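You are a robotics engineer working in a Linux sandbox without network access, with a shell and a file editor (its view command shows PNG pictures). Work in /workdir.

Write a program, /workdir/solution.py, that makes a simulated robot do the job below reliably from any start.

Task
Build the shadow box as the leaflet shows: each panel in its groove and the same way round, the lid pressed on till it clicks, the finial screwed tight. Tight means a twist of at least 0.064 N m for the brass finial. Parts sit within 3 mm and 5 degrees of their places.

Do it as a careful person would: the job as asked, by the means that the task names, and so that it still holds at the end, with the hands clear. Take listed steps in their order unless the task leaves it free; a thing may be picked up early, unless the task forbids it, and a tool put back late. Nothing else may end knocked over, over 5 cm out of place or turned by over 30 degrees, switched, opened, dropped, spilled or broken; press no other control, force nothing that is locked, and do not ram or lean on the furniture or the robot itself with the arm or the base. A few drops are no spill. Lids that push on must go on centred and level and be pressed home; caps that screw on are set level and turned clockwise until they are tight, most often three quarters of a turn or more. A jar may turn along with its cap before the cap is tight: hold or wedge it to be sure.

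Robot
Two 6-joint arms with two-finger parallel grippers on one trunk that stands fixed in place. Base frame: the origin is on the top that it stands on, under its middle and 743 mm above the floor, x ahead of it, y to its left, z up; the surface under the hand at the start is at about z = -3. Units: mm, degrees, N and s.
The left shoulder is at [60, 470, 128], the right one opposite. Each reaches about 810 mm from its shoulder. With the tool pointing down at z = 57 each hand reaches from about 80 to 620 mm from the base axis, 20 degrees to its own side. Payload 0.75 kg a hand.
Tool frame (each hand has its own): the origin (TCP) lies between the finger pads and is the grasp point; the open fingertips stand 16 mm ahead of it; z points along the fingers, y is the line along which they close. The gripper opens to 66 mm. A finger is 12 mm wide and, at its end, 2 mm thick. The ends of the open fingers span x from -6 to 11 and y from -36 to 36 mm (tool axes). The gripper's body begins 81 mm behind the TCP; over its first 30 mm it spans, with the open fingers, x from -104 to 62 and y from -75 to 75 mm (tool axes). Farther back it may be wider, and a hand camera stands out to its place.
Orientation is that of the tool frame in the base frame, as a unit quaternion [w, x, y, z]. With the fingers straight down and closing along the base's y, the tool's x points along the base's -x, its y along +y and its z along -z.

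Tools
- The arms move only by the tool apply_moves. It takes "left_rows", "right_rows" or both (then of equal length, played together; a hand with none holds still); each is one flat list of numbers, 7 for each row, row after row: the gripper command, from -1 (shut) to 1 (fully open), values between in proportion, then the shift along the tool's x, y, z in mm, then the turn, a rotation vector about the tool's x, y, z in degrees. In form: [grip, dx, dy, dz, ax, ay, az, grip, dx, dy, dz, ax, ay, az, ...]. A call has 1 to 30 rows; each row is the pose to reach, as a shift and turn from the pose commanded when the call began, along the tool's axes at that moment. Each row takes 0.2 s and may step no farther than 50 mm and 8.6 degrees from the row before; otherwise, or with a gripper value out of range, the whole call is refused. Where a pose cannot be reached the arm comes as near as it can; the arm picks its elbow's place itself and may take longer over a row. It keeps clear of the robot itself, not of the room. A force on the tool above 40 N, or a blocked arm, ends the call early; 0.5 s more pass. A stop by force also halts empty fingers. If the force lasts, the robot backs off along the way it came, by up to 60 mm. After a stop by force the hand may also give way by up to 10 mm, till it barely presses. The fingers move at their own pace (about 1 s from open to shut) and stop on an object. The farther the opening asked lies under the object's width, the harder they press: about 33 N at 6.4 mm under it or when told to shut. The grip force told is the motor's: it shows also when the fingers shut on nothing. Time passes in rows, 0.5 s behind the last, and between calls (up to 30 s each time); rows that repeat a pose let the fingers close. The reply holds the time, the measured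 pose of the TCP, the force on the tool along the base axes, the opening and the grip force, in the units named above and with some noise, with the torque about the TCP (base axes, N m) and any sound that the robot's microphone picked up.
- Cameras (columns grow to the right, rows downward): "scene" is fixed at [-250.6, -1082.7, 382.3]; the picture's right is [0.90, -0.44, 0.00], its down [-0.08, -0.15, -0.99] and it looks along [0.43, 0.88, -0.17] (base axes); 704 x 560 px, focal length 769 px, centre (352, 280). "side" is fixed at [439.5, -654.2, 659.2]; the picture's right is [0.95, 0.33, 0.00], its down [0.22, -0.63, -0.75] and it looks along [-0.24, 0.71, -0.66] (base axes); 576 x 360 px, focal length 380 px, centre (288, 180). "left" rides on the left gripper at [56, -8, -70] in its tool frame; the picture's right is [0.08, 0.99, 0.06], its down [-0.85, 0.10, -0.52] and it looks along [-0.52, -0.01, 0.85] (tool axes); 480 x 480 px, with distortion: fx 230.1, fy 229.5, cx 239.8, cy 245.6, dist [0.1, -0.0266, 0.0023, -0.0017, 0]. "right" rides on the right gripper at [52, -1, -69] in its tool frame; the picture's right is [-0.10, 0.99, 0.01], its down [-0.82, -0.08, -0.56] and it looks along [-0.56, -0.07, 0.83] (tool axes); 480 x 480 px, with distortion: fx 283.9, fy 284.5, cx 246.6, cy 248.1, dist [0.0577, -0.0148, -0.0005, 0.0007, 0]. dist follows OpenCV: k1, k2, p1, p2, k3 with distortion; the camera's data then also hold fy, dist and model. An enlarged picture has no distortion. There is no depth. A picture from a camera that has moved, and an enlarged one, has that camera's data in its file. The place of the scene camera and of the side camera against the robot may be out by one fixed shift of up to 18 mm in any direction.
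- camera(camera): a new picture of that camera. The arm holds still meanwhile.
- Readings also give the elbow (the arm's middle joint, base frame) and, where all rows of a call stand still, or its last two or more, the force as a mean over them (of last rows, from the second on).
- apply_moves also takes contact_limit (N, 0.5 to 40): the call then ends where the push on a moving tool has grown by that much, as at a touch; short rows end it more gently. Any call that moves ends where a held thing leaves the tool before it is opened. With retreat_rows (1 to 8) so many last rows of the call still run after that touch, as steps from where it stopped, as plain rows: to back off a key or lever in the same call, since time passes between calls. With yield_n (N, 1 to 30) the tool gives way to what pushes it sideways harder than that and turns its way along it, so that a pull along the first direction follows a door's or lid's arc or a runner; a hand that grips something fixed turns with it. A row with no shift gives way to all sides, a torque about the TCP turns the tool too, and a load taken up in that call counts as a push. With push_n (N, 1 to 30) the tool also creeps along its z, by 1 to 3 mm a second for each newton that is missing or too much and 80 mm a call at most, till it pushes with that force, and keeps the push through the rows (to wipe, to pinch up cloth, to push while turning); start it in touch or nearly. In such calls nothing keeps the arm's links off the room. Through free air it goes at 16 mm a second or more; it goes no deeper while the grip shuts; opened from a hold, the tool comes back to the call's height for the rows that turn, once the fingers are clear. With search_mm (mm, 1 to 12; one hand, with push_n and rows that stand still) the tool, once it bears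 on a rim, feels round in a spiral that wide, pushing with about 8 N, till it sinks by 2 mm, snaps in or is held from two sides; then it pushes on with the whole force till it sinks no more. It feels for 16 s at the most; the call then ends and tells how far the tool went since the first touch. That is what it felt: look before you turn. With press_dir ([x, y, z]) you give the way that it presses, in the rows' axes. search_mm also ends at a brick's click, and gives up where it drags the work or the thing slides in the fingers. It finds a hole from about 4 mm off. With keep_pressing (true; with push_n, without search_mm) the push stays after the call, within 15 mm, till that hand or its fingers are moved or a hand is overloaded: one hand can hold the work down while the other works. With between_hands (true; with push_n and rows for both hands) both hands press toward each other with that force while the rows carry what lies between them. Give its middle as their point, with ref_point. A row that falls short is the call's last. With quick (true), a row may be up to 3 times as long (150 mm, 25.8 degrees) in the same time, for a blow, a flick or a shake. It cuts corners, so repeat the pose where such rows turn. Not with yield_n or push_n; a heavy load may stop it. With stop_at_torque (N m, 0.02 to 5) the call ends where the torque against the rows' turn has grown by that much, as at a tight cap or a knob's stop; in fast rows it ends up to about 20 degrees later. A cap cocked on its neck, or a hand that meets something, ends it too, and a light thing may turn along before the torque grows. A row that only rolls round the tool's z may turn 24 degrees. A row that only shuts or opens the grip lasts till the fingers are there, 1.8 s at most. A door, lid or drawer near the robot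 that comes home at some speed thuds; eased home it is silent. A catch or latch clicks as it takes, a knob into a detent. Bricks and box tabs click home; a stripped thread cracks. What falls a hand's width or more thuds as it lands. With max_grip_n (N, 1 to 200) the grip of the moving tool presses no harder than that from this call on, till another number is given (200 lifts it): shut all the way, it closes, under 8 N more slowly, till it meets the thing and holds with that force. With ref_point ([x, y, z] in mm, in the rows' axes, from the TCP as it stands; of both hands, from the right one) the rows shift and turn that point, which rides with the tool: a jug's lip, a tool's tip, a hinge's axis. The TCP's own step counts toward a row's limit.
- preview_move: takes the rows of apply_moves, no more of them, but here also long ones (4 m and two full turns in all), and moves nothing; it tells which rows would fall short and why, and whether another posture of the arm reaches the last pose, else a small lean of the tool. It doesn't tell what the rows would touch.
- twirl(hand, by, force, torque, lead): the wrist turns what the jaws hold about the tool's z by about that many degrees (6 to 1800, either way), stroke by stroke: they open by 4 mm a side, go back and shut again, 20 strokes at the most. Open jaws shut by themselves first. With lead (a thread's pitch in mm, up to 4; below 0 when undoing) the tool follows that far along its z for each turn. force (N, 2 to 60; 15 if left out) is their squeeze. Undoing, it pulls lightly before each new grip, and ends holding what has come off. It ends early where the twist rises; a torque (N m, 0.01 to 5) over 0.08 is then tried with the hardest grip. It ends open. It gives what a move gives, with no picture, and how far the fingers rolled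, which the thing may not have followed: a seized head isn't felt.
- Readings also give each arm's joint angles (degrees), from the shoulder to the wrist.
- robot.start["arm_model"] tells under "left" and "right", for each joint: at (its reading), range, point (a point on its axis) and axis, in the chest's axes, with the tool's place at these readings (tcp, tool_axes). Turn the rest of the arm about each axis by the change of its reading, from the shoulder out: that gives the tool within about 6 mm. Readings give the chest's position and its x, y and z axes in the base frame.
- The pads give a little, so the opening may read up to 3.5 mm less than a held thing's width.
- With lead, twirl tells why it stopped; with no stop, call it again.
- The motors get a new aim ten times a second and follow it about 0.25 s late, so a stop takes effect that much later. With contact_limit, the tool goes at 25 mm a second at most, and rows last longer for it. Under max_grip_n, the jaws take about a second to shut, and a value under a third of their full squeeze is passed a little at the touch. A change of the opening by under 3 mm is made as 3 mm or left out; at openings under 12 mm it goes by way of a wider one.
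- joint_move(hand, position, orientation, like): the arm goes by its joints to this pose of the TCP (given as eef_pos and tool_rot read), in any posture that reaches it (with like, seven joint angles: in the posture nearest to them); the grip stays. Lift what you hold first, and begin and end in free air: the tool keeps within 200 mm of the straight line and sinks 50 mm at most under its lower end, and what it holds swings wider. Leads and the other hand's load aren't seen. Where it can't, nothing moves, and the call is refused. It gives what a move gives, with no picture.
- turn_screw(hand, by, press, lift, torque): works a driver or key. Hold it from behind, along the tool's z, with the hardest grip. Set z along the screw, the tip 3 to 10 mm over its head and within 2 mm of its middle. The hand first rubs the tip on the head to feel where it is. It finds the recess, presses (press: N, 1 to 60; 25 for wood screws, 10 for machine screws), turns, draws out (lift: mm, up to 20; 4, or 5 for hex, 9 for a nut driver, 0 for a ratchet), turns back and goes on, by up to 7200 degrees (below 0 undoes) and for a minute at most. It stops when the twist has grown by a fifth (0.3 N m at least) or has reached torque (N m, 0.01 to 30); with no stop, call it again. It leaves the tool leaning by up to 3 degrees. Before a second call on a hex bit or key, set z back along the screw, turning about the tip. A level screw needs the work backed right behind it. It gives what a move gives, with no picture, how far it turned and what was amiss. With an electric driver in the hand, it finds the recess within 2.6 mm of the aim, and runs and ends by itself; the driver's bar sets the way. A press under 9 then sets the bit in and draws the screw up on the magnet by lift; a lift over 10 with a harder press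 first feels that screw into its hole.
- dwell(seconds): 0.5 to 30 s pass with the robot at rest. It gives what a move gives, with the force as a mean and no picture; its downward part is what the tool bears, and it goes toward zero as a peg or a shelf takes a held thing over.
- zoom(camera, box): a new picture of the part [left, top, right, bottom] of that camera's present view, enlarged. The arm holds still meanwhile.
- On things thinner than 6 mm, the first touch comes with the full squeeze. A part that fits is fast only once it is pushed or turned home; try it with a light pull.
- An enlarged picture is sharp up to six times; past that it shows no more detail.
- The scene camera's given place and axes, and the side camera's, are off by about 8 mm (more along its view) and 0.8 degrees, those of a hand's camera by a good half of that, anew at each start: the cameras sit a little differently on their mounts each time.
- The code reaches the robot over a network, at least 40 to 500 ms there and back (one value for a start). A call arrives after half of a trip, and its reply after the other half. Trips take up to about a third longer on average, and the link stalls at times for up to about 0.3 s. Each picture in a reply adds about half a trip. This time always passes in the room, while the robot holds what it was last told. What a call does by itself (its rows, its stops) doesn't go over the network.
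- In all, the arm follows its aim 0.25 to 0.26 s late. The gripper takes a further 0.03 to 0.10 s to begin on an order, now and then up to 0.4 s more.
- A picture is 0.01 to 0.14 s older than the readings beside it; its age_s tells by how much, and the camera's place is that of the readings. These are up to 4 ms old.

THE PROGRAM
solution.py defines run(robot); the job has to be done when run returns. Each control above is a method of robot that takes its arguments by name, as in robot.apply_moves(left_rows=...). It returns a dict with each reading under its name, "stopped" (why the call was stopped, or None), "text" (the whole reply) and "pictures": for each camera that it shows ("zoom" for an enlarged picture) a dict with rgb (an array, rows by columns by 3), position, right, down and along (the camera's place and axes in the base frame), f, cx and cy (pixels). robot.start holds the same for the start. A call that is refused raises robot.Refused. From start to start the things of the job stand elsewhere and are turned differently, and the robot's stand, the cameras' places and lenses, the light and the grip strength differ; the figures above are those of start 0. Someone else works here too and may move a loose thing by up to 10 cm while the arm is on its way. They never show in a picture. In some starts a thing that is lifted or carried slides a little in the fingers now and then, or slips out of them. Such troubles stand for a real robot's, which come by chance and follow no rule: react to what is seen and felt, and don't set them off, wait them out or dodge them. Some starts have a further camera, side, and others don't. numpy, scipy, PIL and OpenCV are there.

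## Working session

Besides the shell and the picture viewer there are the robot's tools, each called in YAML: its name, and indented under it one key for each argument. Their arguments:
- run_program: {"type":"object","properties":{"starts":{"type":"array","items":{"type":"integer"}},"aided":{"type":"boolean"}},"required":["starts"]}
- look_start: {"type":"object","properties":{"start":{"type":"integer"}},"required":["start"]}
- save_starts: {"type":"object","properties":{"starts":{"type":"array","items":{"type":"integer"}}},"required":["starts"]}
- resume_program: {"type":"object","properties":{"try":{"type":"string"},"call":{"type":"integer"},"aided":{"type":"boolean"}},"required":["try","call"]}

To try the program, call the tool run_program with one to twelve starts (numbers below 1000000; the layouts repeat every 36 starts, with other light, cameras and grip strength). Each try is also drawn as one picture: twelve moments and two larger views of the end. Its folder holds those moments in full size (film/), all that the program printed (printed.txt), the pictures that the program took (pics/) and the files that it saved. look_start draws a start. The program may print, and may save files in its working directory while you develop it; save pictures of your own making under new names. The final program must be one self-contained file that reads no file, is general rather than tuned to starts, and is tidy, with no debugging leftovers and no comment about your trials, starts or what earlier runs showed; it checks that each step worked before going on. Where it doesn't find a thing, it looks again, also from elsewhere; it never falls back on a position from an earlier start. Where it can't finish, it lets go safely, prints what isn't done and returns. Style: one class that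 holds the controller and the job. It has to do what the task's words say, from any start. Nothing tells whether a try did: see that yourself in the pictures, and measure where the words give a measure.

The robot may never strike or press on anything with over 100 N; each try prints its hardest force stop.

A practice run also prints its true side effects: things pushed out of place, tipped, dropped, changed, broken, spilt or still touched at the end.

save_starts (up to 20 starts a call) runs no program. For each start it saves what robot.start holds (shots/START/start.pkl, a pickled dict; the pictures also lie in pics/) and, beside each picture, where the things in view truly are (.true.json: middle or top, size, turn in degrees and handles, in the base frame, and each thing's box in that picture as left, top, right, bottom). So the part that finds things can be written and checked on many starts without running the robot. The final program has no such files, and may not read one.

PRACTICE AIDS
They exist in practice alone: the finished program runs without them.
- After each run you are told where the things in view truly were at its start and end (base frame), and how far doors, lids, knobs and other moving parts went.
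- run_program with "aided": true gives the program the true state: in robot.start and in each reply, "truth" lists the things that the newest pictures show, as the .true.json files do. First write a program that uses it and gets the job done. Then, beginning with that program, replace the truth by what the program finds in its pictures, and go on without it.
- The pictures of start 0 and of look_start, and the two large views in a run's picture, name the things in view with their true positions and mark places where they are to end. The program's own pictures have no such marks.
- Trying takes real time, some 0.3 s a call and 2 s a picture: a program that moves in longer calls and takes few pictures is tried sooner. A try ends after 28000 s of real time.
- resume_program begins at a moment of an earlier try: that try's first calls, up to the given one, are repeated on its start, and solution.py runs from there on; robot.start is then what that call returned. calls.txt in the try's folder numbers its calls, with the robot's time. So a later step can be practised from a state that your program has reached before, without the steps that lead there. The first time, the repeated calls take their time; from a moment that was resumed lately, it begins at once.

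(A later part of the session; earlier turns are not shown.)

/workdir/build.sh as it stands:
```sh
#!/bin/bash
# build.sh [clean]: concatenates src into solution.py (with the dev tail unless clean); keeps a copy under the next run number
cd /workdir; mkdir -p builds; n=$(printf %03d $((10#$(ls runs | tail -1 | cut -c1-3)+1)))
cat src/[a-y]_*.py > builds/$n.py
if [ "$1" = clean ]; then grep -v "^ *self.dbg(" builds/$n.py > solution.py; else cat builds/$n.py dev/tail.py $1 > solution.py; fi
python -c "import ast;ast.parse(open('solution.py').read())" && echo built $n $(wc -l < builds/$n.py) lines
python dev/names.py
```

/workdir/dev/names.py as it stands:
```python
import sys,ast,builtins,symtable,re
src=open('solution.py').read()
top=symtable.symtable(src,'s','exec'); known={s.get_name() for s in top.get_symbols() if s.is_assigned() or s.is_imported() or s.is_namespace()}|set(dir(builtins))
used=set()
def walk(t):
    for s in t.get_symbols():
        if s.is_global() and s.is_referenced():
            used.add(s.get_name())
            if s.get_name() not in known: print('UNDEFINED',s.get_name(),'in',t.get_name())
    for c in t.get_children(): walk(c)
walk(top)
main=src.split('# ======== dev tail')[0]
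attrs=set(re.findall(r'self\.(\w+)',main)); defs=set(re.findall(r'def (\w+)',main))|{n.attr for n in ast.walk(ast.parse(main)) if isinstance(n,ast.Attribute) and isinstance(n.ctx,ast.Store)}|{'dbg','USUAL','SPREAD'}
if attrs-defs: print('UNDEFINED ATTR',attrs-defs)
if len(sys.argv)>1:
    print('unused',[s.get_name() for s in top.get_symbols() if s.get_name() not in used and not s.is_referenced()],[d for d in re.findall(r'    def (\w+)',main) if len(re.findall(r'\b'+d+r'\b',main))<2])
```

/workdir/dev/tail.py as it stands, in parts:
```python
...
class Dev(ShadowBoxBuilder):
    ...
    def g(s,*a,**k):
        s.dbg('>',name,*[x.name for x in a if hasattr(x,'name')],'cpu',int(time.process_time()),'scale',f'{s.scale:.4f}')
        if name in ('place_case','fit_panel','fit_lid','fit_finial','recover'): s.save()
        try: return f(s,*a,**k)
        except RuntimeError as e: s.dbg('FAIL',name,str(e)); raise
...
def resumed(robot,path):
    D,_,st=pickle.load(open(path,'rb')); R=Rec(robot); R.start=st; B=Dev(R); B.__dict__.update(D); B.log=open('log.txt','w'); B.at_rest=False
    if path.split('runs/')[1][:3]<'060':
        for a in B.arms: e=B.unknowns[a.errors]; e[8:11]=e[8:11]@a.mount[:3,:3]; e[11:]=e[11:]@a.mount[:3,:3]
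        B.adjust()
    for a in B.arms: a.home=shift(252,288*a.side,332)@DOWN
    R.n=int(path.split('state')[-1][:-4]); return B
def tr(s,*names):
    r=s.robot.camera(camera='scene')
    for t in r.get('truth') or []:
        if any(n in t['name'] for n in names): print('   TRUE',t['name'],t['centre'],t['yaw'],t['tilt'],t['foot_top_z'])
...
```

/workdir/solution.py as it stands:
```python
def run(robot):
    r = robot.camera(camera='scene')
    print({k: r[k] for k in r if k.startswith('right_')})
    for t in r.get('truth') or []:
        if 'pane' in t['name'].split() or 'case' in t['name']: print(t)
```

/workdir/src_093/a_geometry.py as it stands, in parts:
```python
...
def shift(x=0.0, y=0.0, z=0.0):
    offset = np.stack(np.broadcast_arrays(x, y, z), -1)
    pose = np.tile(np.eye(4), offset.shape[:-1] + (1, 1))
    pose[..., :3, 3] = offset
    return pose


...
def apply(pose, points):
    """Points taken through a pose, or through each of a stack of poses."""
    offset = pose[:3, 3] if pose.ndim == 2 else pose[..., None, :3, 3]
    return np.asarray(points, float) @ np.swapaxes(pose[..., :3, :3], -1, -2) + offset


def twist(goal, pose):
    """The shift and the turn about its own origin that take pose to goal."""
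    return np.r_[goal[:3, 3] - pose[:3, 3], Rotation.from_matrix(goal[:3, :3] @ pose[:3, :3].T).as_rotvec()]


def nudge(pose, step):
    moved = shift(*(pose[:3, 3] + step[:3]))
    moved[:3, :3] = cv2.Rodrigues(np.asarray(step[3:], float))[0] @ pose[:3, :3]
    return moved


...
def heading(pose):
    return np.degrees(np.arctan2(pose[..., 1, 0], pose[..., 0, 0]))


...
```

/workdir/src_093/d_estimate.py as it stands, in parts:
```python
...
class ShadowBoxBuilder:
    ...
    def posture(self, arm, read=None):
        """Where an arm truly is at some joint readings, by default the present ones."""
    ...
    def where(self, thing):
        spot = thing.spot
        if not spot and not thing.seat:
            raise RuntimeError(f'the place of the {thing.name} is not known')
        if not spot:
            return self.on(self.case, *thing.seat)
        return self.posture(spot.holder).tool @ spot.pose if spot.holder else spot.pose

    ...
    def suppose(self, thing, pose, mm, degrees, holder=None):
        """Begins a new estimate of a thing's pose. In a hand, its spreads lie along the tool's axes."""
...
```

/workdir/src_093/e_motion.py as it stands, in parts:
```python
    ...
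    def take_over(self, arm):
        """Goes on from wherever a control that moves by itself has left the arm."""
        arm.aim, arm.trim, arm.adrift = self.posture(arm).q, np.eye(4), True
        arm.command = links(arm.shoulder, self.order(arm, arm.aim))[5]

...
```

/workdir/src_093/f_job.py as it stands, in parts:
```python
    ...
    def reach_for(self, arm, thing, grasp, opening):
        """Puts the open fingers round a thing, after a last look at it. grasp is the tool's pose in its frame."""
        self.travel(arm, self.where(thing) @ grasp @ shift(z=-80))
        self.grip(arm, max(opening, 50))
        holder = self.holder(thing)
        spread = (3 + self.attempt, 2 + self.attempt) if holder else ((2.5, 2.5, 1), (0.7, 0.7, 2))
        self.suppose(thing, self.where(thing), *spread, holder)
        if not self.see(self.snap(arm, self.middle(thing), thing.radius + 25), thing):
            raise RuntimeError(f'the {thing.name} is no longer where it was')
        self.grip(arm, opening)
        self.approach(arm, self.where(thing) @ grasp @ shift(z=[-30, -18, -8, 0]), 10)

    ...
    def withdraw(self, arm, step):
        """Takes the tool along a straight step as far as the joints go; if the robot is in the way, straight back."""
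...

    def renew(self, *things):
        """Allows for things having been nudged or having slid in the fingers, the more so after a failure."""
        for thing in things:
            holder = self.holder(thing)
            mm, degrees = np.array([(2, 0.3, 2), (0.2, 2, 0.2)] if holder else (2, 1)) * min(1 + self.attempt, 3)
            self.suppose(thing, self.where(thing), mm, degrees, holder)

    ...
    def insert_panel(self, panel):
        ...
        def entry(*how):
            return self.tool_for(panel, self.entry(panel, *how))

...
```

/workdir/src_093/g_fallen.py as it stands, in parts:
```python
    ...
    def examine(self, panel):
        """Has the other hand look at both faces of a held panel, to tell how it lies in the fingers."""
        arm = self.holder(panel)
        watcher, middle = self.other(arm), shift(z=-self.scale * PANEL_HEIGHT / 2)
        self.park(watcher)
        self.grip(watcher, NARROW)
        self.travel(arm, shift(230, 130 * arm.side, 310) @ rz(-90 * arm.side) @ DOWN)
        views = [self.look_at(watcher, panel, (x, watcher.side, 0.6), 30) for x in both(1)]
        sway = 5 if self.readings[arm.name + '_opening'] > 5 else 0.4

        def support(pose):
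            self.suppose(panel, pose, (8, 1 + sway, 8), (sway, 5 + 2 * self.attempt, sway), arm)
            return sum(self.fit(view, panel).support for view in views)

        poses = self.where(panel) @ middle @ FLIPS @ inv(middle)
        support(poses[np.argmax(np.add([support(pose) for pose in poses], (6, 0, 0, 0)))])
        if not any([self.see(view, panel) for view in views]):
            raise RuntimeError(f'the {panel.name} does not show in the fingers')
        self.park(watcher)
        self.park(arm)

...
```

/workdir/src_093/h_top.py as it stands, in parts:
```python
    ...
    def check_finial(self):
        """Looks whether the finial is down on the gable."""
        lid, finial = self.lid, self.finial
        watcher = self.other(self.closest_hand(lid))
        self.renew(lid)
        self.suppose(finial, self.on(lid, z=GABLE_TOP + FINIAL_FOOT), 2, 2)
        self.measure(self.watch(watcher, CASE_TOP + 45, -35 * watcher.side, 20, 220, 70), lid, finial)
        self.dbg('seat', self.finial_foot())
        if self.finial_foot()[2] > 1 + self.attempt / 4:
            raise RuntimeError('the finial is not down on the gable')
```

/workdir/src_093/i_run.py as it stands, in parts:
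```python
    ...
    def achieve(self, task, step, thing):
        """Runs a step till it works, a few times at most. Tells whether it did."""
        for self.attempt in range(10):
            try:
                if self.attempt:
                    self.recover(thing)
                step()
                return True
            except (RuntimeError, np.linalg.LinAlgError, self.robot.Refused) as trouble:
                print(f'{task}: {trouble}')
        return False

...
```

resume_program:
  try: "094_start323"
  call: 694
  aided: true

```text
start 323: the program ran to its end; ended at 1347 s after 1 calls; force stops 0; side effects: shadow pane is still touched; picture: runs/095_start323/film.png
truly, at the start (base frame, mm): grooved case middle [211.0, 83.0, 52.0], turned 165.0 degrees; sky panel middle [192.0, -277.0, 49.0], turned 68.0 degrees; hills panel middle [122.0, -248.0, 49.0], turned 68.0 degrees; village panel middle [235.0, 235.0, 49.0], turned 75.0 degrees; forest panel middle [157.0, -263.0, 49.0], turned 68.0 degrees; stag panel middle [327.0, 211.0, 49.0], turned 75.0 degrees; clear pane middle [281.0, 223.0, 49.0], turned 75.0 degrees; gabled lid middle [52.0, -207.0, 38.0], turned -105.0 degrees; brass finial middle [131.0, 299.0, 8.0], turned -156.0 degrees; shadow box leaflet middle [444.0, -74.0, 131.0], turned -104.0 degrees; slotted board middle [258.0, 229.0, 6.0], turned -105.0 degrees; panel board middle [117.0, -247.0, 6.0], turned -112.0 degrees
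truly, at the end (base frame, mm): grooved case middle [205.0, -2.0, 52.0], turned 180.0 degrees; sky panel middle [205.0, -28.0, 58.0], turned 180.0 degrees; hills panel middle [204.0, -18.0, 58.0], turned 180.0 degrees; village panel middle [205.0, -7.0, 58.0], turned 180.0 degrees; forest panel middle [205.0, 3.0, 58.0], turned 180.0 degrees; stag panel middle [204.0, 14.0, 58.0], turned 180.0 degrees; clear pane middle [200.0, 22.0, 168.0], turned 0.0 degrees; gabled lid middle [52.0, -208.0, 38.0], turned -105.0 degrees; brass finial middle [131.0, 299.0, 8.0], turned -156.0 degrees; slotted board middle [255.0, 232.0, 6.0], turned -105.0 degrees; shadow box leaflet middle [444.0, -74.0, 131.0], turned -104.0 degrees; panel board middle [117.0, -248.0, 6.0], turned -112.0 degrees
{}
{'name': 'grooved case', 'centre': [205.0, -2.0, 52.0], 'size': [167.0, 88.0, 109.0], 'yaw': 180.0, 'tilt': 0, 'foot_top_z': [-2.0, 107.0]}
{'name': 'clear pane', 'centre': [200.0, 22.0, 168.0], 'size': [133.0, 3.0, 95.0], 'yaw': 0.0, 'tilt': 5, 'foot_top_z': [114.0, 221.0]}
```

```bash
cd /workdir; ./build.sh; ls dev v | tr '\n' ' '; sed -n 76,161p src/b_shapes.py
```

```text
built 096 2276 lines
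dev: collect.py cols.py drop.py ed.py f_job_griptip.py first.py fit0.py fit1.py kcal.py lib0.py lib1.py models.py names.py off.py panels.py pic.py plot.py rec.py recal.py replay.py snapstate.py t1.py t2.py t3.py t4.py t5.py t6.py tail.py truth.py x.py x2.py x_drops.py x_fin.py x_flat.py x_lid.py  v: a.jpg a.png b.jpg b.png b.py before.py best.pkl cal.pkl cal108.pkl cal109.pkl cal110.pkl cal111.pkl cal112.pkl cal113.pkl cal114.pkl cal115.pkl cal116.pkl cal117.pkl cal118.pkl cal119.pkl cov.py ds ds.py e.py f.py fh.py fin.pkl fin.py first.pkl found.pkl g.py h.py h2.py j.py k k.py l.py lidb.py m.jpg m.py m2.py m323.py m79.png m79.py o0 o1 p2.py p3.py panels.pkl pr.py q.py q10.py q11.py q12.py q2.py q3.py q4.py q5.py q6.py q7.py q8.pkl q8.py q9.py r rc s.py sc.pkl sc2.pkl snug.py sol.py solr.py state.pkl t.py t2.py tc.py tz.py tz2.py u.py w.py     for side, middle in itertools.product((1, -1), range(-33, 34, 11)):
        outline = [(np.clip(middle + y, -CASE_DEPTH, 32), z)
                   for half, z in ((3.63, CASE_FLOOR), (3.63, CASE_TOP - 6.4), (1.63, CASE_TOP)) for y in both(half)]
        parts.append(prism(outline + [(-CASE_DEPTH, CASE_TOP)] * (middle == -33), 0, (side * 65.7, side * CASE_INNER)))
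    return [solid(part, WOOD) for part in parts]


def panel_shape(paint, sill, *figures):
    """Origin in the middle of its top edge, the front at -y. Figures stand on the frame's sill."""
    parts = [box(both(70), both(1.5), (89, 100)), box(both(70), both(1.5), (0, sill))]
    parts += [box((side * 61, side * 70), both(1.5), (sill, 89)) for side in (1, -1)]
    parts += [prism(np.reshape(figure, (-1, 2)), 1, both(1.5)) for figure in figures]
    return [solid(part - [0, 0, PANEL_HEIGHT], paint) for part in parts]


def panel_rim(inset):
    """Points all round a panel, some way in from its edges; those of the top edge come first."""
    corners = box(both(PANEL_HALF - inset), [0], (-inset, inset - PANEL_HEIGHT))[[0, 2, 3, 1, 0]]
    return np.linspace(corners[:-1], corners[1:], 21, axis=1)[:, 1::2].reshape(-1, 3)


def fir(x, height):
    return [np.array([(-half, foot), (0, tip), (half, foot)]) * height + (x, 18)
            for half, foot, tip in ((0.29, 0.07, 0.65), (0.22, 0.35, 0.85), (0.14, 0.62, 1))]


def lid_shape():
    """Origin in the middle of the skirt's lower rim."""
    plate, skirt = (LID_SKIRT, 12), (0, LID_SKIRT)
    parts = [box(both(62), both(9), plate)]
    for side in 1, -1:
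        parts += [box(both(82.6), (side * 30, side * 40.1), plate), box((side * 62, side * 82.6), both(30), plate),
                  box(both(82.6), (side * 36.1, side * 40.1), skirt),
                  box((side * 78.6, side * 82.6), both(36.1), skirt)]
    gable = prism([(x, z) for half, z in ((76, 12), (76, 16), (11, GABLE_TOP)) for x in both(half)], 1, both(6))
    stud = prism(ring(2.45, 10), 2, (GABLE_TOP, STUD_TOP))
    return [solid(gable, RED), solid(stud, BRASS)] + [solid(part, WOOD) for part in parts]


def finial_shape():
    """Origin in the middle of its barrel, the point at +z."""
    profile = (FINIAL_RADIUS, -FINIAL_FOOT), (FINIAL_RADIUS, 8), (4.85, 13), (1, FINIAL_POINT)
    rings = [prism(ring(radius), 2, [z]) for radius, z in profile]
    return [solid(np.vstack(pair), BRASS) for pair in zip(rings, rings[1:])]


def leaflet_shape():
    """Origin under the middle of its front edge; it leans toward +y. The plan view is printed low on the right."""
    plan = prism([(z * 135 / 265 - y, z) for z in (10, 75) for y in (0, 0.2)], 0, (60, 190))
    return [solid(prism([(0, 0), (135, 265), (193, 0)], 0, both(210)), PAPER), solid(plan, OAK)]


@lru_cache(None)
def finger_shape(opening):
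    sections = (((-0.5, 9.3), (-0.8, 1), 15), ((-12.8, 16.4), (2.5, 16.3), -20), ((-24, 22.5), (5, 30), -50))
    return [solid(np.vstack([box(xs, side * np.add(ys, opening / 2), [z]) for xs, ys, z in pair]))
            for pair in zip(sections, sections[1:]) for side in (1, -1)]


# From the back groove to the front one, each as the leaflet shows it from the front.
PANELS = {
    'sky panel': [solid(box(both(70), both(1.5), (-100, 0)), NAVY),
                  solid(prism(ring(7.3, 12) + (33, -22.2), 1, (-1.51, -1.5)), YELLOW)],
    'hills panel': panel_shape(WHITE, 48, (-61, 48, -61, 63, -50, 66.5, -36, 69, -22, 65.5, 8, 48),
                               (6, 48, 28, 56.5, 46, 60, 61, 57.5, 61, 48)),
    'village panel': panel_shape(RED, 28, (-41, 28, -41, 43.5, -30, 51.5, -19, 43.5, -19, 28),
                                 (-14, 28, -14, 49, -4, 57, 6, 49, 6, 28), (14, 28, 14, 60, 19.5, 80, 25, 60, 25, 28),
                                 (25, 28, 25, 44, 36, 52.5, 48, 44, 48, 28)),
    'forest panel': panel_shape(GREEN, 18, *fir(-50, 58), *fir(-32.3, 26.5), *fir(52, 40)),
    'stag panel': panel_shape(BROWN, 10, (-9, 22, -9, 31, -5, 32.5, 14.5, 32.5, 14.5, 22),
                              (9.5, 32.5, 12.5, 39.5, 16, 41.5, 21.5, 39.5, 21.5, 35.5, 14.5, 32.5),
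                              (12.5, 39.5, 8, 48, 10, 49, 15, 41), (14, 41, 16.7, 49, 19, 48, 16.5, 41),
                              *[(x - 1.6, 10, x - 1.6, 22, x + 1.6, 22, x + 1.6, 10) for x in (-7.3, -2.2, 7, 12.7)]),
    'clear pane': [solid(box(both(70), both(1.5), (-11, 0)), FROST)],
}
HAND_BODY = [solid(box(both(22), both(74), (-112, -82))), solid(box((-104, 62), both(24), (-135, -83))),
             solid(box(both(28), both(32), (-230, -110)))]
# The robot's own mast and arm bases, and the nearest that walls or other things behind the bases can be.
FIXTURES = [solid(prism(ring(55, 8), 2, (-20, 110))),
            solid(np.vstack([box(both(25), both(25), [100]), box((-350, -150), both(25), [600])]))]
HOUSING = prism([(x, y) for x, half in ((-205, 100), (61, 100), (105, 56)) for y in both(half)], 2, (0, 85.4))
FIXTURES += [solid(part + (60, 470 * side, 0)) for side in (1, -1) for part in (
    box((-215, 106), both(108), (-20, -7)), 0.93 * HOUSING, prism(ring(66, 12), 2, (0, 150)))]
FIXTURES += [wall(shift(x, y) @ rz(yaw)) for x, y, yaw in ((50, 589, 9), (0, 595, 0), (166, 595, -14), (0, -670, 180))]
```

run_program:
  starts: [323,321,320,317]
  aided: true

```text
start 323: the program ran to its end; ended at 1662 s after 832 calls; force stops 0; side effects: none; picture: runs/096_start323/film.png
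truly, at the start (base frame, mm): grooved case middle [211.0, 83.0, 52.0], turned 165.0 degrees; sky panel middle [192.0, -277.0, 49.0], turned 68.0 degrees; hills panel middle [122.0, -248.0, 49.0], turned 68.0 degrees; village panel middle [235.0, 235.0, 49.0], turned 75.0 degrees; forest panel middle [157.0, -263.0, 49.0], turned 68.0 degrees; stag panel middle [327.0, 211.0, 49.0], turned 75.0 degrees; clear pane middle [281.0, 223.0, 49.0], turned 75.0 degrees; gabled lid middle [52.0, -207.0, 38.0], turned -105.0 degrees; brass finial middle [131.0, 299.0, 8.0], turned -156.0 degrees; shadow box leaflet middle [444.0, -74.0, 131.0], turned -104.0 degrees; slotted board middle [258.0, 229.0, 6.0], turned -105.0 degrees; panel board middle [117.0, -247.0, 6.0], turned -112.0 degrees
truly, at the end (base frame, mm): grooved case middle [204.0, 1.0, 52.0], turned 180.0 degrees; sky panel middle [204.0, -25.0, 58.0], turned 180.0 degrees; hills panel middle [204.0, -15.0, 58.0], turned 180.0 degrees; village panel middle [204.0, -4.0, 58.0], turned 180.0 degrees; forest panel middle [204.0, 6.0, 58.0], turned 180.0 degrees; stag panel middle [204.0, 17.0, 58.0], turned 180.0 degrees; clear pane middle [204.0, 27.0, 58.0], turned 0.0 degrees; gabled lid middle [204.0, 1.0, 126.0], turned -180.0 degrees; brass finial middle [204.0, 1.0, 158.0], turned -26.0 degrees; slotted board middle [256.0, 231.0, 6.0], turned -104.0 degrees; panel board middle [117.0, -248.0, 6.0], turned -113.0 degrees; shadow box leaflet middle [444.0, -74.0, 131.0], turned -104.0 degrees
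set the finial on: the finial is no longer where it was
set the finial on: stopped in row 11 (left hand): the held thing left the tool; the commanded pose is now the measured one
The shadow box is built.

start 321: the program ran to its end; ended at 2005 s after 1001 calls; force stops 0; side effects: none; picture: runs/096_start321/film.png
truly, at the start (base frame, mm): grooved case middle [257.0, 3.0, 47.0], turned -82.0 degrees; sky panel middle [359.0, 247.0, 44.0], turned -102.0 degrees; hills panel middle [173.0, -233.0, 44.0], turned 68.0 degrees; village panel middle [405.0, 236.0, 44.0], turned 78.0 degrees; forest panel middle [313.0, 257.0, 44.0], turned -102.0 degrees; stag panel middle [208.0, -246.0, 44.0], turned -111.0 degrees; clear pane middle [243.0, -260.0, 44.0], turned -111.0 degrees; gabled lid middle [41.0, -275.0, 28.0], turned -107.0 degrees; brass finial middle [175.0, 332.0, 3.0], turned -35.0 degrees; shadow box leaflet middle [489.0, -27.0, 126.0], turned -103.0 degrees; slotted board middle [336.0, 252.0, 1.0], turned -102.0 degrees; panel board middle [169.0, -231.0, 1.0], turned -112.0 degrees
truly, at the end (base frame, mm): grooved case middle [202.0, -4.0, 47.0], turned -3.0 degrees; sky panel middle [204.0, 22.0, 53.0], turned -3.0 degrees; hills panel middle [204.0, 12.0, 53.0], turned -3.0 degrees; village panel middle [202.0, 1.0, 53.0], turned -3.0 degrees; forest panel middle [203.0, -9.0, 53.0], turned -3.0 degrees; stag panel middle [202.0, -19.0, 53.0], turned -3.0 degrees; clear pane middle [202.0, -30.0, 53.0], turned 177.0 degrees; gabled lid middle [202.0, -4.0, 120.0], turned 177.0 degrees; brass finial middle [202.0, -4.0, 151.0], turned 82.0 degrees; slotted board middle [335.0, 252.0, 1.0], turned -102.0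 degrees; panel board middle [169.0, -232.0, 1.0], turned -112.0 degrees; shadow box leaflet middle [489.0, -27.0, 126.0], turned -103.0 degrees
fit the village panel: stopped in row 14 (left hand): the held thing left the tool; the commanded pose is now the measured one
fit the village panel: no hand gets a good hold on the village panel
set the finial on: the finial is no longer where it was
The shadow box is built.

start 320: the program ran to its end; ended at 1394 s after 655 calls; force stops 0; side effects: none; picture: runs/096_start320/film.png
truly, at the start (base frame, mm): grooved case middle [347.0, 71.0, 50.0], turned 35.0 degrees; sky panel middle [352.0, 345.0, 46.0], turned -79.0 degrees; hills panel middle [303.0, 336.0, 47.0], turned 100.0 degrees; village panel middle [438.0, -180.0, 46.0], turned 93.0 degrees; forest panel middle [398.0, -182.0, 46.0], turned 93.0 degrees; stag panel middle [401.0, 354.0, 47.0], turned 100.0 degrees; clear pane middle [478.0, -178.0, 46.0], turned -87.0 degrees; gabled lid middle [272.0, -240.0, 27.0], turned -71.0 degrees; brass finial middle [170.0, 324.0, 3.0], turned -159.0 degrees; panel board middle [393.0, -182.0, 1.0], turned -87.0 degrees; slotted board middle [327.0, 340.0, 1.0], turned -80.0 degrees; shadow box leaflet middle [610.0, -2.0, 125.0], turned -87.0 degrees
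truly, at the end (base frame, mm): grooved case middle [191.0, 18.0, 50.0], turned 2.0 degrees; sky panel middle [190.0, 46.0, 56.0], turned 2.0 degrees; hills panel middle [190.0, 35.0, 56.0], turned 2.0 degrees; village panel middle [191.0, 24.0, 56.0], turned 2.0 degrees; forest panel middle [190.0, 13.0, 56.0], turned 2.0 degrees; stag panel middle [192.0, 2.0, 56.0], turned 2.0 degrees; clear pane middle [192.0, -9.0, 56.0], turned 2.0 degrees; gabled lid middle [191.0, 18.0, 126.0], turned -178.0 degrees; brass finial middle [191.0, 18.0, 160.0], turned 111.0 degrees; slotted board middle [325.0, 341.0, 1.0], turned -79.0 degrees; panel board middle [392.0, -182.0, 1.0], turned -87.0 degrees
The shadow box is built.

start 317: the program ran to its end; ended at 1669 s after 779 calls; force stops 0; side effects: none; picture: runs/096_start317/film.png
truly, at the start (base frame, mm): grooved case middle [295.0, 73.0, 55.0], turned 159.0 degrees; sky panel middle [231.0, -285.0, 52.0], turned 57.0 degrees; hills panel middle [344.0, 252.0, 52.0], turned -105.0 degrees; village panel middle [264.0, 274.0, 52.0], turned 75.0 degrees; forest panel middle [188.0, -257.0, 52.0], turned -123.0 degrees; stag panel middle [304.0, 263.0, 52.0], turned -106.0 degrees; clear pane middle [145.0, -229.0, 52.0], turned -123.0 degrees; gabled lid middle [406.0, 234.0, 40.0], turned -105.0 degrees; brass finial middle [202.0, 299.0, 6.0], turned -162.0 degrees; shadow box leaflet middle [543.0, -92.0, 129.0], turned -106.0 degrees; panel board middle [349.0, 250.0, 5.0], turned 75.0 degrees; slotted board middle [210.0, -271.0, 5.0], turned 57.0 degrees
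truly, at the end (base frame, mm): grooved case middle [163.0, -13.0, 55.0], turned -180.0 degrees; sky panel middle [163.0, -41.0, 62.0], turned -180.0 degrees; hills panel middle [163.0, -30.0, 62.0], turned -180.0 degrees; village panel middle [164.0, -18.0, 62.0], turned -180.0 degrees; forest panel middle [163.0, -7.0, 62.0], turned -180.0 degrees; stag panel middle [163.0, 5.0, 62.0], turned -180.0 degrees; clear pane middle [163.0, 16.0, 62.0], turned 0.0 degrees; gabled lid middle [163.0, -13.0, 135.0], turned -180.0 degrees; brass finial middle [163.0, -13.0, 169.0], turned -33.0 degrees; slotted board middle [209.0, -273.0, 5.0], turned 58.0 degrees; panel board middle [348.0, 251.0, 5.0], turned 75.0 degrees; shadow box leaflet middle [543.0, -92.0, 129.0], turned -106.0 degrees
press the lid on: stopped in row 4 (left hand): the held thing left the tool; the commanded pose is now the measured one
set the finial on: stopped in row 10 (left hand): the held thing left the tool; the commanded pose is now the measured one
The shadow box is built.
```

```bash
cd /workdir; cp builds/clean_094.py solution.py; grep -H "did not enter" runs/0[6-9]*/printed.txt | sed 's/runs\///; s/\/printed.txt//' | awk -F: '{print $1,$2}' | uniq -c; echo; cat runs/0[7-9]*/printed.txt | grep ": " | grep -v "TRUE\|^{" | sed 's/row [0-9]* ([a-z]* hand)/row/; s/\(sky\|hills\|village\|forest\|stag\) panel/P/g' | cut -c1-110 | sort | uniq -c | sort -rn | head -40; ./lg 096_start323 "fit_panel clear" 26 xxxx
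```

```text
      1 061_start238 fit the hills panel
      1 061_start254 fit the stag panel
      1 076_start274 fit the sky panel
      1 079_start284 fit the sky panel
      2 090_start292 fit the sky panel
      1 090_start293 fit the hills panel
      1 090_start293 fit the village panel
      1 091_start300 fit the sky panel
      1 091_start308 fit the hills panel
      2 091_start309 fit the sky panel
      4 094_start323 fit the clear pane

     61 find the parts: the lid is not to be found
     54 find the parts: the right arm has no clear way
     21 set the finial on: stopped in row: the held thing left the tool; the commanded pose is now the measured one
     18 set the finial on: there is no hold on the finial
     18 fit the P: stopped in row: the held thing left the tool; the commanded pose is now the measured one
     14 clear the hands: the right arm has no clear way
     13 take: left hand out of reach, approached as far as the arm can: row 2 (row 2: the arm would meet the robot's b
     12 set the finial on: the finial is no longer where it was
     12 Not done: find the parts, bring the case within reach, fit the P, fit the P, fit the P, fit the P, fit the P, 
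     10 fit the P: the P did not enter its groove
      9 bring the case within reach: the case is not to be found
      6 take: left hand out of reach, approached as far as the arm can: row 3 (row 3: the arm would meet the robot's b
      5 screw the finial tight: stopped in row: the held thing left the tool; the commanded pose is now the measured o
      5 lid: the lid is no longer where it was
      5 fit the clear pane: stopped in row: the held thing left the tool; the commanded pose is now the measured one
      4 set the finial on: the left hand has met something
      4 press the lid on: stopped in row: the held thing left the tool; the commanded pose is now the measured one
      4 fit the clear pane: the clear pane did not enter its groove
      4 find the parts: right hand out of reach, approached as far as the arm can: row 1 (row 1: joint 5 at its end (1
      4 find the case: the case was not seen well enough
      4 clear the hands: right hand out of reach, approached as far as the arm can: row 1 (row 1: joint 5 at its end (
      3 lid: dev drop
      3 fit the clear pane: the clear pane is not between the fingers
      3 find the parts: the P does not show in a slot
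      3 fin: stopped in row: the held thing left the tool; the commanded pose is now the measured one
      3 bring the case within reach: stopped in row: the held thing left the tool; the commanded pose is now the measu
      2 take: stopped in row: the held thing left the tool; the commanded pose is now the measured one
      2 lid: stopped in row: the held thing left the tool; the commanded pose is now the measured one
      2 fit the clear pane: the clear pane is no longer where it was
      2 fit the P: the case is not where it should be
      2 fit the P: no hand gets a good hold on the P
      2 bring the case within reach: the case is not between the fingers
      2 Not done: set the finial on, screw the finial tight
      1 take: the finial is not between the fingers
      1 take: the finial is no longer where it was
      1 take: left hand out of reach, approached as far as the arm can: row 1 (row 1: the arm would meet the robot's b
      1 set the finial on: the finial is not between the fingers
      1 set the finial on: stopped in row: the force on the tool passed its limit at 49 N (the readings are from after
      1 set the finial on: stopped in row: the force on the tool passed its limit at 48 N (the readings are from after
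      1 set the finial on: stopped in row: the force on the tool passed its limit at 47 N (the readings are from after
== 096_start323
[379] > fit_panel clear pane
[379] > take_panel clear pane
[381] hold left 0.93 [0 0 -10.] 0.00 0 24
[386] see 386 l clear pane 0.97 154 [-0.2 0.8 0.1 0.3 0.8 -0.] m 0.90
[391] approach [1.6 0 1.2 -0.2] [-0.7 1.4 0.6 -0.2] [0.2 -0.9 0.5 -0.1] [-0.2 -0.4 -0.9 0.]
[392] grip 1.70
[400] facing 45.00 45.00
[400] see 400 r clear pane 0.67 125 [1.7 0 -0.4 0 0.6 0.] m 0.09
[400] see 400 r case 0.95 277 [0.1 0.6 0 0 0 -0.3] m 2.43
[405] see 405 r clear pane 0.56 96 [0.1 0 0 0 -0.1 -0.] m 1.11
[405] see 405 r case 0.91 336 [0.4 0 0 0 0 0.1] m 4.01
[408] hover [1.5 0.2 -2.3 -0.4] [0.3 0 4 0.2] [0.1 -0.9 1.1 0.1]
[409] in [-66.8 0.2 8.2 65.8 0.2 -4.2]
[410] down [-67.7 0 -6.7 64.9 0.4 -18.6]
[412] see 412 r clear pane 0.67 182 [0.3 0 -0.7 0 0.1 0.] m 1.72
[412] see 412 r case 0.91 419 [0.5 -0.2 0 0 0 0.1] m 4.23
[412] seen [-67.5 0 -7.5 65.2 0.1 -19.3]
[416] approach [-0.7 0.5 1 0.1] [-0.8 -0.7 2.1 0.4] [-0.4 -0.1 0.7 0.3] [-0.8 -0.4 1.3 -0.]
[416] deep [-67.5 0.8 -65.1 65.7 0.7 -65.3]
[417] end [-67.2 0.7 -81 66 0.5 -81.2]
[422] see 422 r case 0.96 408 [-0.6 -0.4 0 0 0 0.] m 1.94
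[422] see 422 r clear pane 0.97 113 [-0.6 0.1 0.6 0 -0.1 0.1] m 2.56
[422] seat [0.1 0.5 0.6]
[422] > fit_lid
[422] lid hold -47.74 right 12
[422] > pick right lid
```

```bash
cd /workdir; cp dev/x.py dev/x_topple.py; cat > dev/x.py <<'E'

def run(robot):
    B=resumed(robot,'/workdir/runs/096_start323/state379.pkl'); B.readings=robot.start; B.truth={}; B.draw_all=True
    L,R=B.arms; L.opening=NARROW; R.opening=0
    print('unknowns',B.unknowns)
    for a in B.arms: B.take_over(a)
    P=B.pane; P.slot=None
    print('case est',B.where(B.case)[:3,3],heading(B.where(B.case)))
    B.suppose(B.case,shift(1,-3,0)@B.where(B.case),3,1)
    T=B.posture(R).tool; print('tool',T,B.posture(R).q,'tip',apply(T,FINGERTIP),'open',B.readings['right_opening'], 'y at 105', apply(T,(0,0,105)))
    pose=B.entry(P,5); g=inv(pose)@T; print('grasp',g, twist(T,pose@rz(180*(g[1,1]<0))@DOWN)[3:]*57.3)
    rel=inv(T)@pose; base=inv(shift(*g[:3,3]*[1,0,1])@rz(180*(g[1,1]<0))@DOWN)
    B.suppose(P,T@nudge(base,twist(rel,base)*[1,0,1,0,1,0]),(2,.5,2),(.4,2,.4),R)
    P.taken=Record(pose=pose,opening=24,rise=60)
    tr(B,'clear','case')
    B.withdraw(R,30*UP); B.attempt=3
    hv=B.hover
    def hover(*a):
        hv(*a); tr(B,'clear','case'); print('est',B.on(P,z=-50)[:3,3],B.where(B.case)[:3,3])
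    B.hover=hover
    try: B.insert_panel(P); print('in')
    except RuntimeError as e: print('E',e)
    print('unknowns',B.unknowns)
E
./build.sh dev/x.py
```

```text
built 097 2276 lines
```

resume_program:
  try: "094_start323"
  call: 694
  aided: true

```text
start 323: the program ran to its end; ended at 1429 s after 39 calls; force stops 0; side effects: shadow pane is still touched; picture: runs/097_start323/film.png
truly, at the start (base frame, mm): grooved case middle [211.0, 83.0, 52.0], turned 165.0 degrees; sky panel middle [192.0, -277.0, 49.0], turned 68.0 degrees; hills panel middle [122.0, -248.0, 49.0], turned 68.0 degrees; village panel middle [235.0, 235.0, 49.0], turned 75.0 degrees; forest panel middle [157.0, -263.0, 49.0], turned 68.0 degrees; stag panel middle [327.0, 211.0, 49.0], turned 75.0 degrees; clear pane middle [281.0, 223.0, 49.0], turned 75.0 degrees; gabled lid middle [52.0, -207.0, 38.0], turned -105.0 degrees; brass finial middle [131.0, 299.0, 8.0], turned -156.0 degrees; shadow box leaflet middle [444.0, -74.0, 131.0], turned -104.0 degrees; slotted board middle [258.0, 229.0, 6.0], turned -105.0 degrees; panel board middle [117.0, -247.0, 6.0], turned -112.0 degrees
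truly, at the end (base frame, mm): grooved case middle [205.0, -2.0, 52.0], turned 180.0 degrees; sky panel middle [205.0, -28.0, 58.0], turned 180.0 degrees; hills panel middle [204.0, -18.0, 58.0], turned 180.0 degrees; village panel middle [205.0, -7.0, 58.0], turned 180.0 degrees; forest panel middle [205.0, 4.0, 58.0], turned 180.0 degrees; stag panel middle [204.0, 14.0, 58.0], turned 180.0 degrees; clear pane middle [203.0, 20.0, 157.0], turned -1.0 degrees; gabled lid middle [52.0, -208.0, 38.0], turned -105.0 degrees; brass finial middle [131.0, 299.0, 8.0], turned -156.0 degrees; slotted board middle [255.0, 232.0, 6.0], turned -105.0 degrees; shadow box leaflet middle [444.0, -74.0, 131.0], turned -104.0 degrees; panel board middle [117.0, -248.0, 6.0], turned -112.0 degrees
unknowns [ 1.  -0.8 -0.3 -0.   0.2  0.5  0.6  3.8  0.1  0.2 -5.1  2.1 -2.6  0.  -0.  -0.  -0.1  0.5  0.2  0.3  0.5  0.8 -0.3 -0.1 -0.7  5.8  2.6  0.   0.  -0. ]
case est [199.7  -1.2  -0.8] 179.48240859419715
tool [[ -1.    0.    0.1 177.5]
 [  0.    1.   -0.   21.8]
 [ -0.1   0.   -1.  220.8]
 [  0.    0.    0.    1. ]] [ 78.9  31.8  45.2  -6.  101.9  78.1] tip [174.7  21.8 205.4] open 1.7 y at 105 [188.4  21.8 116.3]
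grasp [[ 1.   0.  -0.  14.9]
 [ 0.  -1.  -0.   0.3]
 [-0.   0.  -1.  10.8]
 [ 0.   0.   0.   1. ]] [ 0.  -0.9  0. ]
   TRUE grooved case [205.0, -2.0, 52.0] 180.0 0 [-2.0, 107.0]
   TRUE clear pane [200.0, 22.0, 168.0] 0.0 5 [114.0, 221.0]
   TRUE grooved case [205.0, -2.0, 52.0] 180.0 0 [-2.0, 107.0]
   TRUE clear pane [201.0, 21.0, 163.0] 0.0 5 [110.0, 216.0]
est [197.6  23.7 163.1] [200.2  -2.   -0.8]
E the clear pane did not enter its groove
unknowns [ 1.  -0.8 -0.3 -0.   0.2  0.5  0.6  3.8  0.1  0.2 -5.2  2.1 -2.5  0.  -0.  -0.  -0.1  0.5  0.2  0.3  0.5  0.8 -0.3 -0.1 -0.7  5.8  2.6  0.   0.  -0. ]
```

```bash
cd /workdir; cat runs/097_start323/log.txt | cut -c1-200; ls runs/097_start323/*.jpg; cat > v/a1.py <<'E'
import cv2,glob,numpy as np
F=sorted(glob.glob('runs/097_start323/r*_clear.jpg')); O=sorted(glob.glob('runs/097_start323/o*_clear*.jpg'))
cv2.imwrite('v/m.jpg',np.vstack([np.hstack([cv2.resize(cv2.imread(f),(600,600)) for f in O]),np.hstack([cv2.imread(f) for f in F])]))
E
./py v/a1.py
```

```text
[381 t1348] > examine clear pane cpu 0 scale 0.9513
[396 t1384]   see 391 l clear pane 0.64 156 [-0.3  0.6 -0.3 -3.4  0.   0. ] misfit 0.80
[396 t1384]   see 396 l clear pane 0.84 152 [-3.2  2.5  1.2  0.   0.   0.1] misfit 1.55
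[404 t1402] facing 82.24 82.24
[404 t1402]   see 404 l clear pane 0.80 164 [-2.5  0.   0.6 -0.1 -0.8  0. ] misfit 0.55
[404 t1402]   see 404 l case 0.92 340 [-0.2  2.3  0.   0.   0.   0.5] misfit 0.89
[408 t1413]   see 408 l clear pane 0.71 136 [-0.2 -0.8 -0.6  0.  -0.  -0.1] misfit 2.71
[408 t1413]   see 408 l case 0.87 344 [-0.3 -0.1 -0.   0.   0.  -0. ] misfit 0.52
[413 t1424]   hover [ 0.8 -0.3  5.7 -0. ] [-0.2 -0.9 -3.8  0.3] [-0.4 -0.1 -3.8 -0.1] [-0.6  1.5 -3.2 -0.2] [ 0.6  0.8 -0.9 -0. ]
[415 t1425] in [-67.9  -0.5  12.5  64.8  -0.7   0.8]
[416 t1428] down [-72.5   0.8  11.   60.1  -1.4  -1.4]
[418 t1428]   see 418 l clear pane 0.92 136 [-0.8  0.1 -1.6  0.1  3.4  0.1] misfit 0.15
[418 t1428]   see 418 l case 0.91 408 [-0.3  0.2  0.   0.   0.   0. ] misfit 0.08
[418 t1428] seen [-66.6   0.9   4.9  66.5  -0.9   0.5]
runs/097_start323/o391_clear.jpg
runs/097_start323/o396_clear.jpg
runs/097_start323/o404_case.jpg
runs/097_start323/o404_clear.jpg
runs/097_start323/o408_case.jpg
runs/097_start323/o408_clear.jpg
runs/097_start323/o418_case.jpg
runs/097_start323/o418_clear.jpg
runs/097_start323/r391_clear.jpg
runs/097_start323/r396_clear.jpg
runs/097_start323/r404_clear.jpg
runs/097_start323/r408_clear.jpg
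runs/097_start323/r418_clear.jpg
```

View /workdir/v/m.jpg

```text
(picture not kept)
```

```bash
cd /workdir; python - <<'E'
def rep(p,a,b):
    s=open(p).read(); assert s.count(a)==1,(p,a); open(p,'w').write(s.replace(a,b))
rep('src/f_job.py',"""    def renew(self, *things):
""",'''    def square(self, thing):
        """A panel that is held by its faces can only lie flat between the fingers, whatever a picture suggested."""
        if thing.name in PANELS and self.holder(thing) and abs(thing.spot.pose[1, 1]) > 0.95:
            arm, pose = thing.spot.holder, thing.spot.pose
            flat = nudge(pose, np.r_[0, -pose[1, 3], 0, np.cross(pose[:3, 1], (0, np.sign(pose[1, 1]), 0))])
            self.suppose(thing, self.posture(arm).tool @ flat, (2, 0.5, 2), (0.4, 2, 0.4), arm)

    def renew(self, *things):
''')
rep('src/f_job.py',"""            holder = self.holder(thing)
            mm, degrees""","""            self.square(thing)
            holder = self.holder(thing)
            mm, degrees""")
rep('src/g_fallen.py',"(8, 1 + sway, 8)","(8, 1.2 * sway, 8)")
rep('src/g_fallen.py',"""does not show in the fingers')
""","""does not show in the fingers')
        self.square(panel)
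""")
rep('src/i_run.py',"range(10)","range(15)")
rep('src/h_top.py',"1 + self.attempt / 4","1 + min(self.attempt / 4, 1.5)")
E
./build.sh dev/x.py; for s in 323 321; do grep -n -B14 -A8 "FAIL pick the finial is no longer" runs/096_start$s/log.txt | cut -c1-150 | sed 's/  */ /g'; done
```

```text
built 098 2285 lines
273-[453 t919] > check_lid cpu 105 scale 0.9512
274-[461 t935] see 461 l lid 0.90 605 [ 0.7 0.5 0. -0.3 0.1 0.2] misfit 0.02
275-[461 t935] see 461 l case 0.80 244 [ 0.2 0.2 -0. 0. 0. 0.2] misfit 0.11
276-[461 t935] seat 0.66
277-[461 t935] > fit_finial cpu 105 scale 0.9512
278-[461 t935] > stand_finial cpu 105 scale 0.9512
279-[463 t940] plan -7.38 33.00 54 -11.00 0.00 36.18
280-[464 t941] plan 17.62 28.00 54 14.00 0.00 36.18
281-[465 t943] plan 106.19 43.00 90 80.00 24.19 20.00
282-[466 t944] plan 107.00 38.00 90 105.00 0.00 20.00
283-[467 t946] plan 92.40 48 90 90 0.00 24.00
284-[468 t947] place [375. 430. 9.4] 1.23
285-[468 t947] > pick left finial cpu 106 scale 0.9512
286-[473 t957] MISS 473 l finial 0.00 120 [0. 0. 0. 0. 0. 0.]
287:[473 t957] FAIL pick the finial is no longer where it was
288-[473 t957] FAIL stand_finial the finial is no longer where it was
289-[473 t957] FAIL fit_finial the finial is no longer where it was
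290-[473 t957] > recover finial cpu 107 scale 0.9512
291-[473 t957] > clear_hands cpu 107 scale 0.9512
292-[479 t968] see 479 l case 0.96 196 [-0.4 -0.1 -0. 0. 0. -0.1] misfit 0.42
293-[479 t968] > find finial cpu 107 scale 0.9512
294-[499 t1002] see 499 l finial 0.99 92 [ 1.1 1.3 -0.6 0.7 0.6 1.4] misfit 0.13
295-[499 t1002] see 495 l finial 0.84 111 [-0.6 -0.7 2. -0.1 -0. -0.2] misfit 0.98
363-[689 t1400] grip 18.00
364-[693 t1408] approach [-0.4 -0.1 0. 0.1] [ 0. -0.3 0.8 0.1]
365-[696 t1413] > find finial cpu 136 scale 0.9435
366-[713 t1438] see 713 l finial 0.80 121 [-0. -0. 0.1 0.3 0.1 -0.2] misfit 0.01
367-[713 t1438] MISS 709 l finial 0.40 102 [0. 0. 0. 0. 0. 0.]
368-[713 t1438] > stand_finial cpu 142 scale 0.9435
369-[714 t1445] plan -13.95 33.00 48 -15.00 0.00 10.53
370-[715 t1446] plan 11.05 28.00 48 10.00 0.00 10.53
371-[716 t1448] plan 399.41 43.00 90 117.50 278.24 36.73
372-[717 t1449] plan 320.01 38.00 90 142.50 173.83 36.73
373-[718 t1451] plan 91.00 48 90 90 0.00 10.00
374-[719 t1452] place [375. 430. 2.8] 1.23
375-[719 t1452] > pick left finial cpu 143 scale 0.9435
376-[723 t1457] MISS 723 l finial 0.52 124 [0. 0. 0. 0. 0. 0.]
377:[723 t1457] FAIL pick the finial is no longer where it was
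378-[723 t1457] FAIL stand_finial the finial is no longer where it was
379-[723 t1457] FAIL fit_finial the finial is no longer where it was
380-[723 t1457] > recover finial cpu 144 scale 0.9435
381-[723 t1457] > clear_hands cpu 144 scale 0.9435
382-[729 t1468] see 729 l case 1.00 203 [ 0.5 0.2 0. -0. 0. 0. ] misfit 0.39
383-[729 t1468] > find finial cpu 144 scale 0.9435
384-[746 t1494] see 746 l finial 0.70 123 [-0. 0. -0. -0. 0.1 0.1] misfit 0.00
385-[746 t1494] MISS 743 l finial 0.55 118 [0. 0. 0. 0. 0. 0.]
```

resume_program:
  try: "094_start323"
  call: 694
  aided: true

```text
start 323: the program ran to its end; ended at 1435 s after 44 calls; force stops 0; side effects: none; picture: runs/098_start323/film.png
truly, at the start (base frame, mm): grooved case middle [211.0, 83.0, 52.0], turned 165.0 degrees; sky panel middle [192.0, -277.0, 49.0], turned 68.0 degrees; hills panel middle [122.0, -248.0, 49.0], turned 68.0 degrees; village panel middle [235.0, 235.0, 49.0], turned 75.0 degrees; forest panel middle [157.0, -263.0, 49.0], turned 68.0 degrees; stag panel middle [327.0, 211.0, 49.0], turned 75.0 degrees; clear pane middle [281.0, 223.0, 49.0], turned 75.0 degrees; gabled lid middle [52.0, -207.0, 38.0], turned -105.0 degrees; brass finial middle [131.0, 299.0, 8.0], turned -156.0 degrees; shadow box leaflet middle [444.0, -74.0, 131.0], turned -104.0 degrees; slotted board middle [258.0, 229.0, 6.0], turned -105.0 degrees; panel board middle [117.0, -247.0, 6.0], turned -112.0 degrees
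truly, at the end (base frame, mm): grooved case middle [205.0, -2.0, 52.0], turned 180.0 degrees; sky panel middle [205.0, -28.0, 58.0], turned 180.0 degrees; hills panel middle [204.0, -17.0, 58.0], turned 180.0 degrees; village panel middle [205.0, -7.0, 58.0], turned 180.0 degrees; forest panel middle [205.0, 4.0, 58.0], turned 180.0 degrees; stag panel middle [205.0, 14.0, 58.0], turned 180.0 degrees; clear pane middle [205.0, 25.0, 58.0], turned 0.0 degrees; gabled lid middle [52.0, -208.0, 38.0], turned -105.0 degrees; brass finial middle [131.0, 299.0, 8.0], turned -156.0 degrees; slotted board middle [255.0, 232.0, 6.0], turned -105.0 degrees; shadow box leaflet middle [444.0, -74.0, 131.0], turned -104.0 degrees; panel board middle [117.0, -248.0, 6.0], turned -112.0 degrees
unknowns [ 1.  -0.8 -0.3 -0.   0.2  0.5  0.6  3.8  0.1  0.2 -5.1  2.1 -2.6  0.  -0.  -0.  -0.1  0.5  0.2  0.3  0.5  0.8 -0.3 -0.1 -0.7  5.8  2.6  0.   0.  -0. ]
case est [199.7  -1.2  -0.8] 179.48240859419715
tool [[ -1.    0.    0.1 177.5]
 [  0.    1.   -0.   21.8]
 [ -0.1   0.   -1.  220.8]
 [  0.    0.    0.    1. ]] [ 78.9  31.8  45.2  -6.  101.9  78.1] tip [174.7  21.8 205.4] open 1.7 y at 105 [188.4  21.8 116.3]
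grasp [[ 1.   0.  -0.  14.9]
 [ 0.  -1.  -0.   0.3]
 [-0.   0.  -1.  10.8]
 [ 0.   0.   0.   1. ]] [ 0.  -0.9  0. ]
   TRUE grooved case [205.0, -2.0, 52.0] 180.0 0 [-2.0, 107.0]
   TRUE clear pane [200.0, 22.0, 168.0] 0.0 5 [114.0, 221.0]
   TRUE grooved case [205.0, -2.0, 52.0] 180.0 0 [-2.0, 107.0]
   TRUE clear pane [201.0, 25.0, 164.0] 0.0 5 [110.0, 217.0]
est [197.2  25.4 162.9] [200.6  -1.7  -0.8]
in
unknowns [ 1.  -0.8 -0.3 -0.   0.2  0.5  0.6  3.8  0.1  0.2 -5.2  2.  -2.5  0.  -0.  -0.  -0.1  0.5  0.2  0.3  0.5  0.8 -0.3 -0.1 -0.6  5.7  2.7  0.   0.  -0. ]
```

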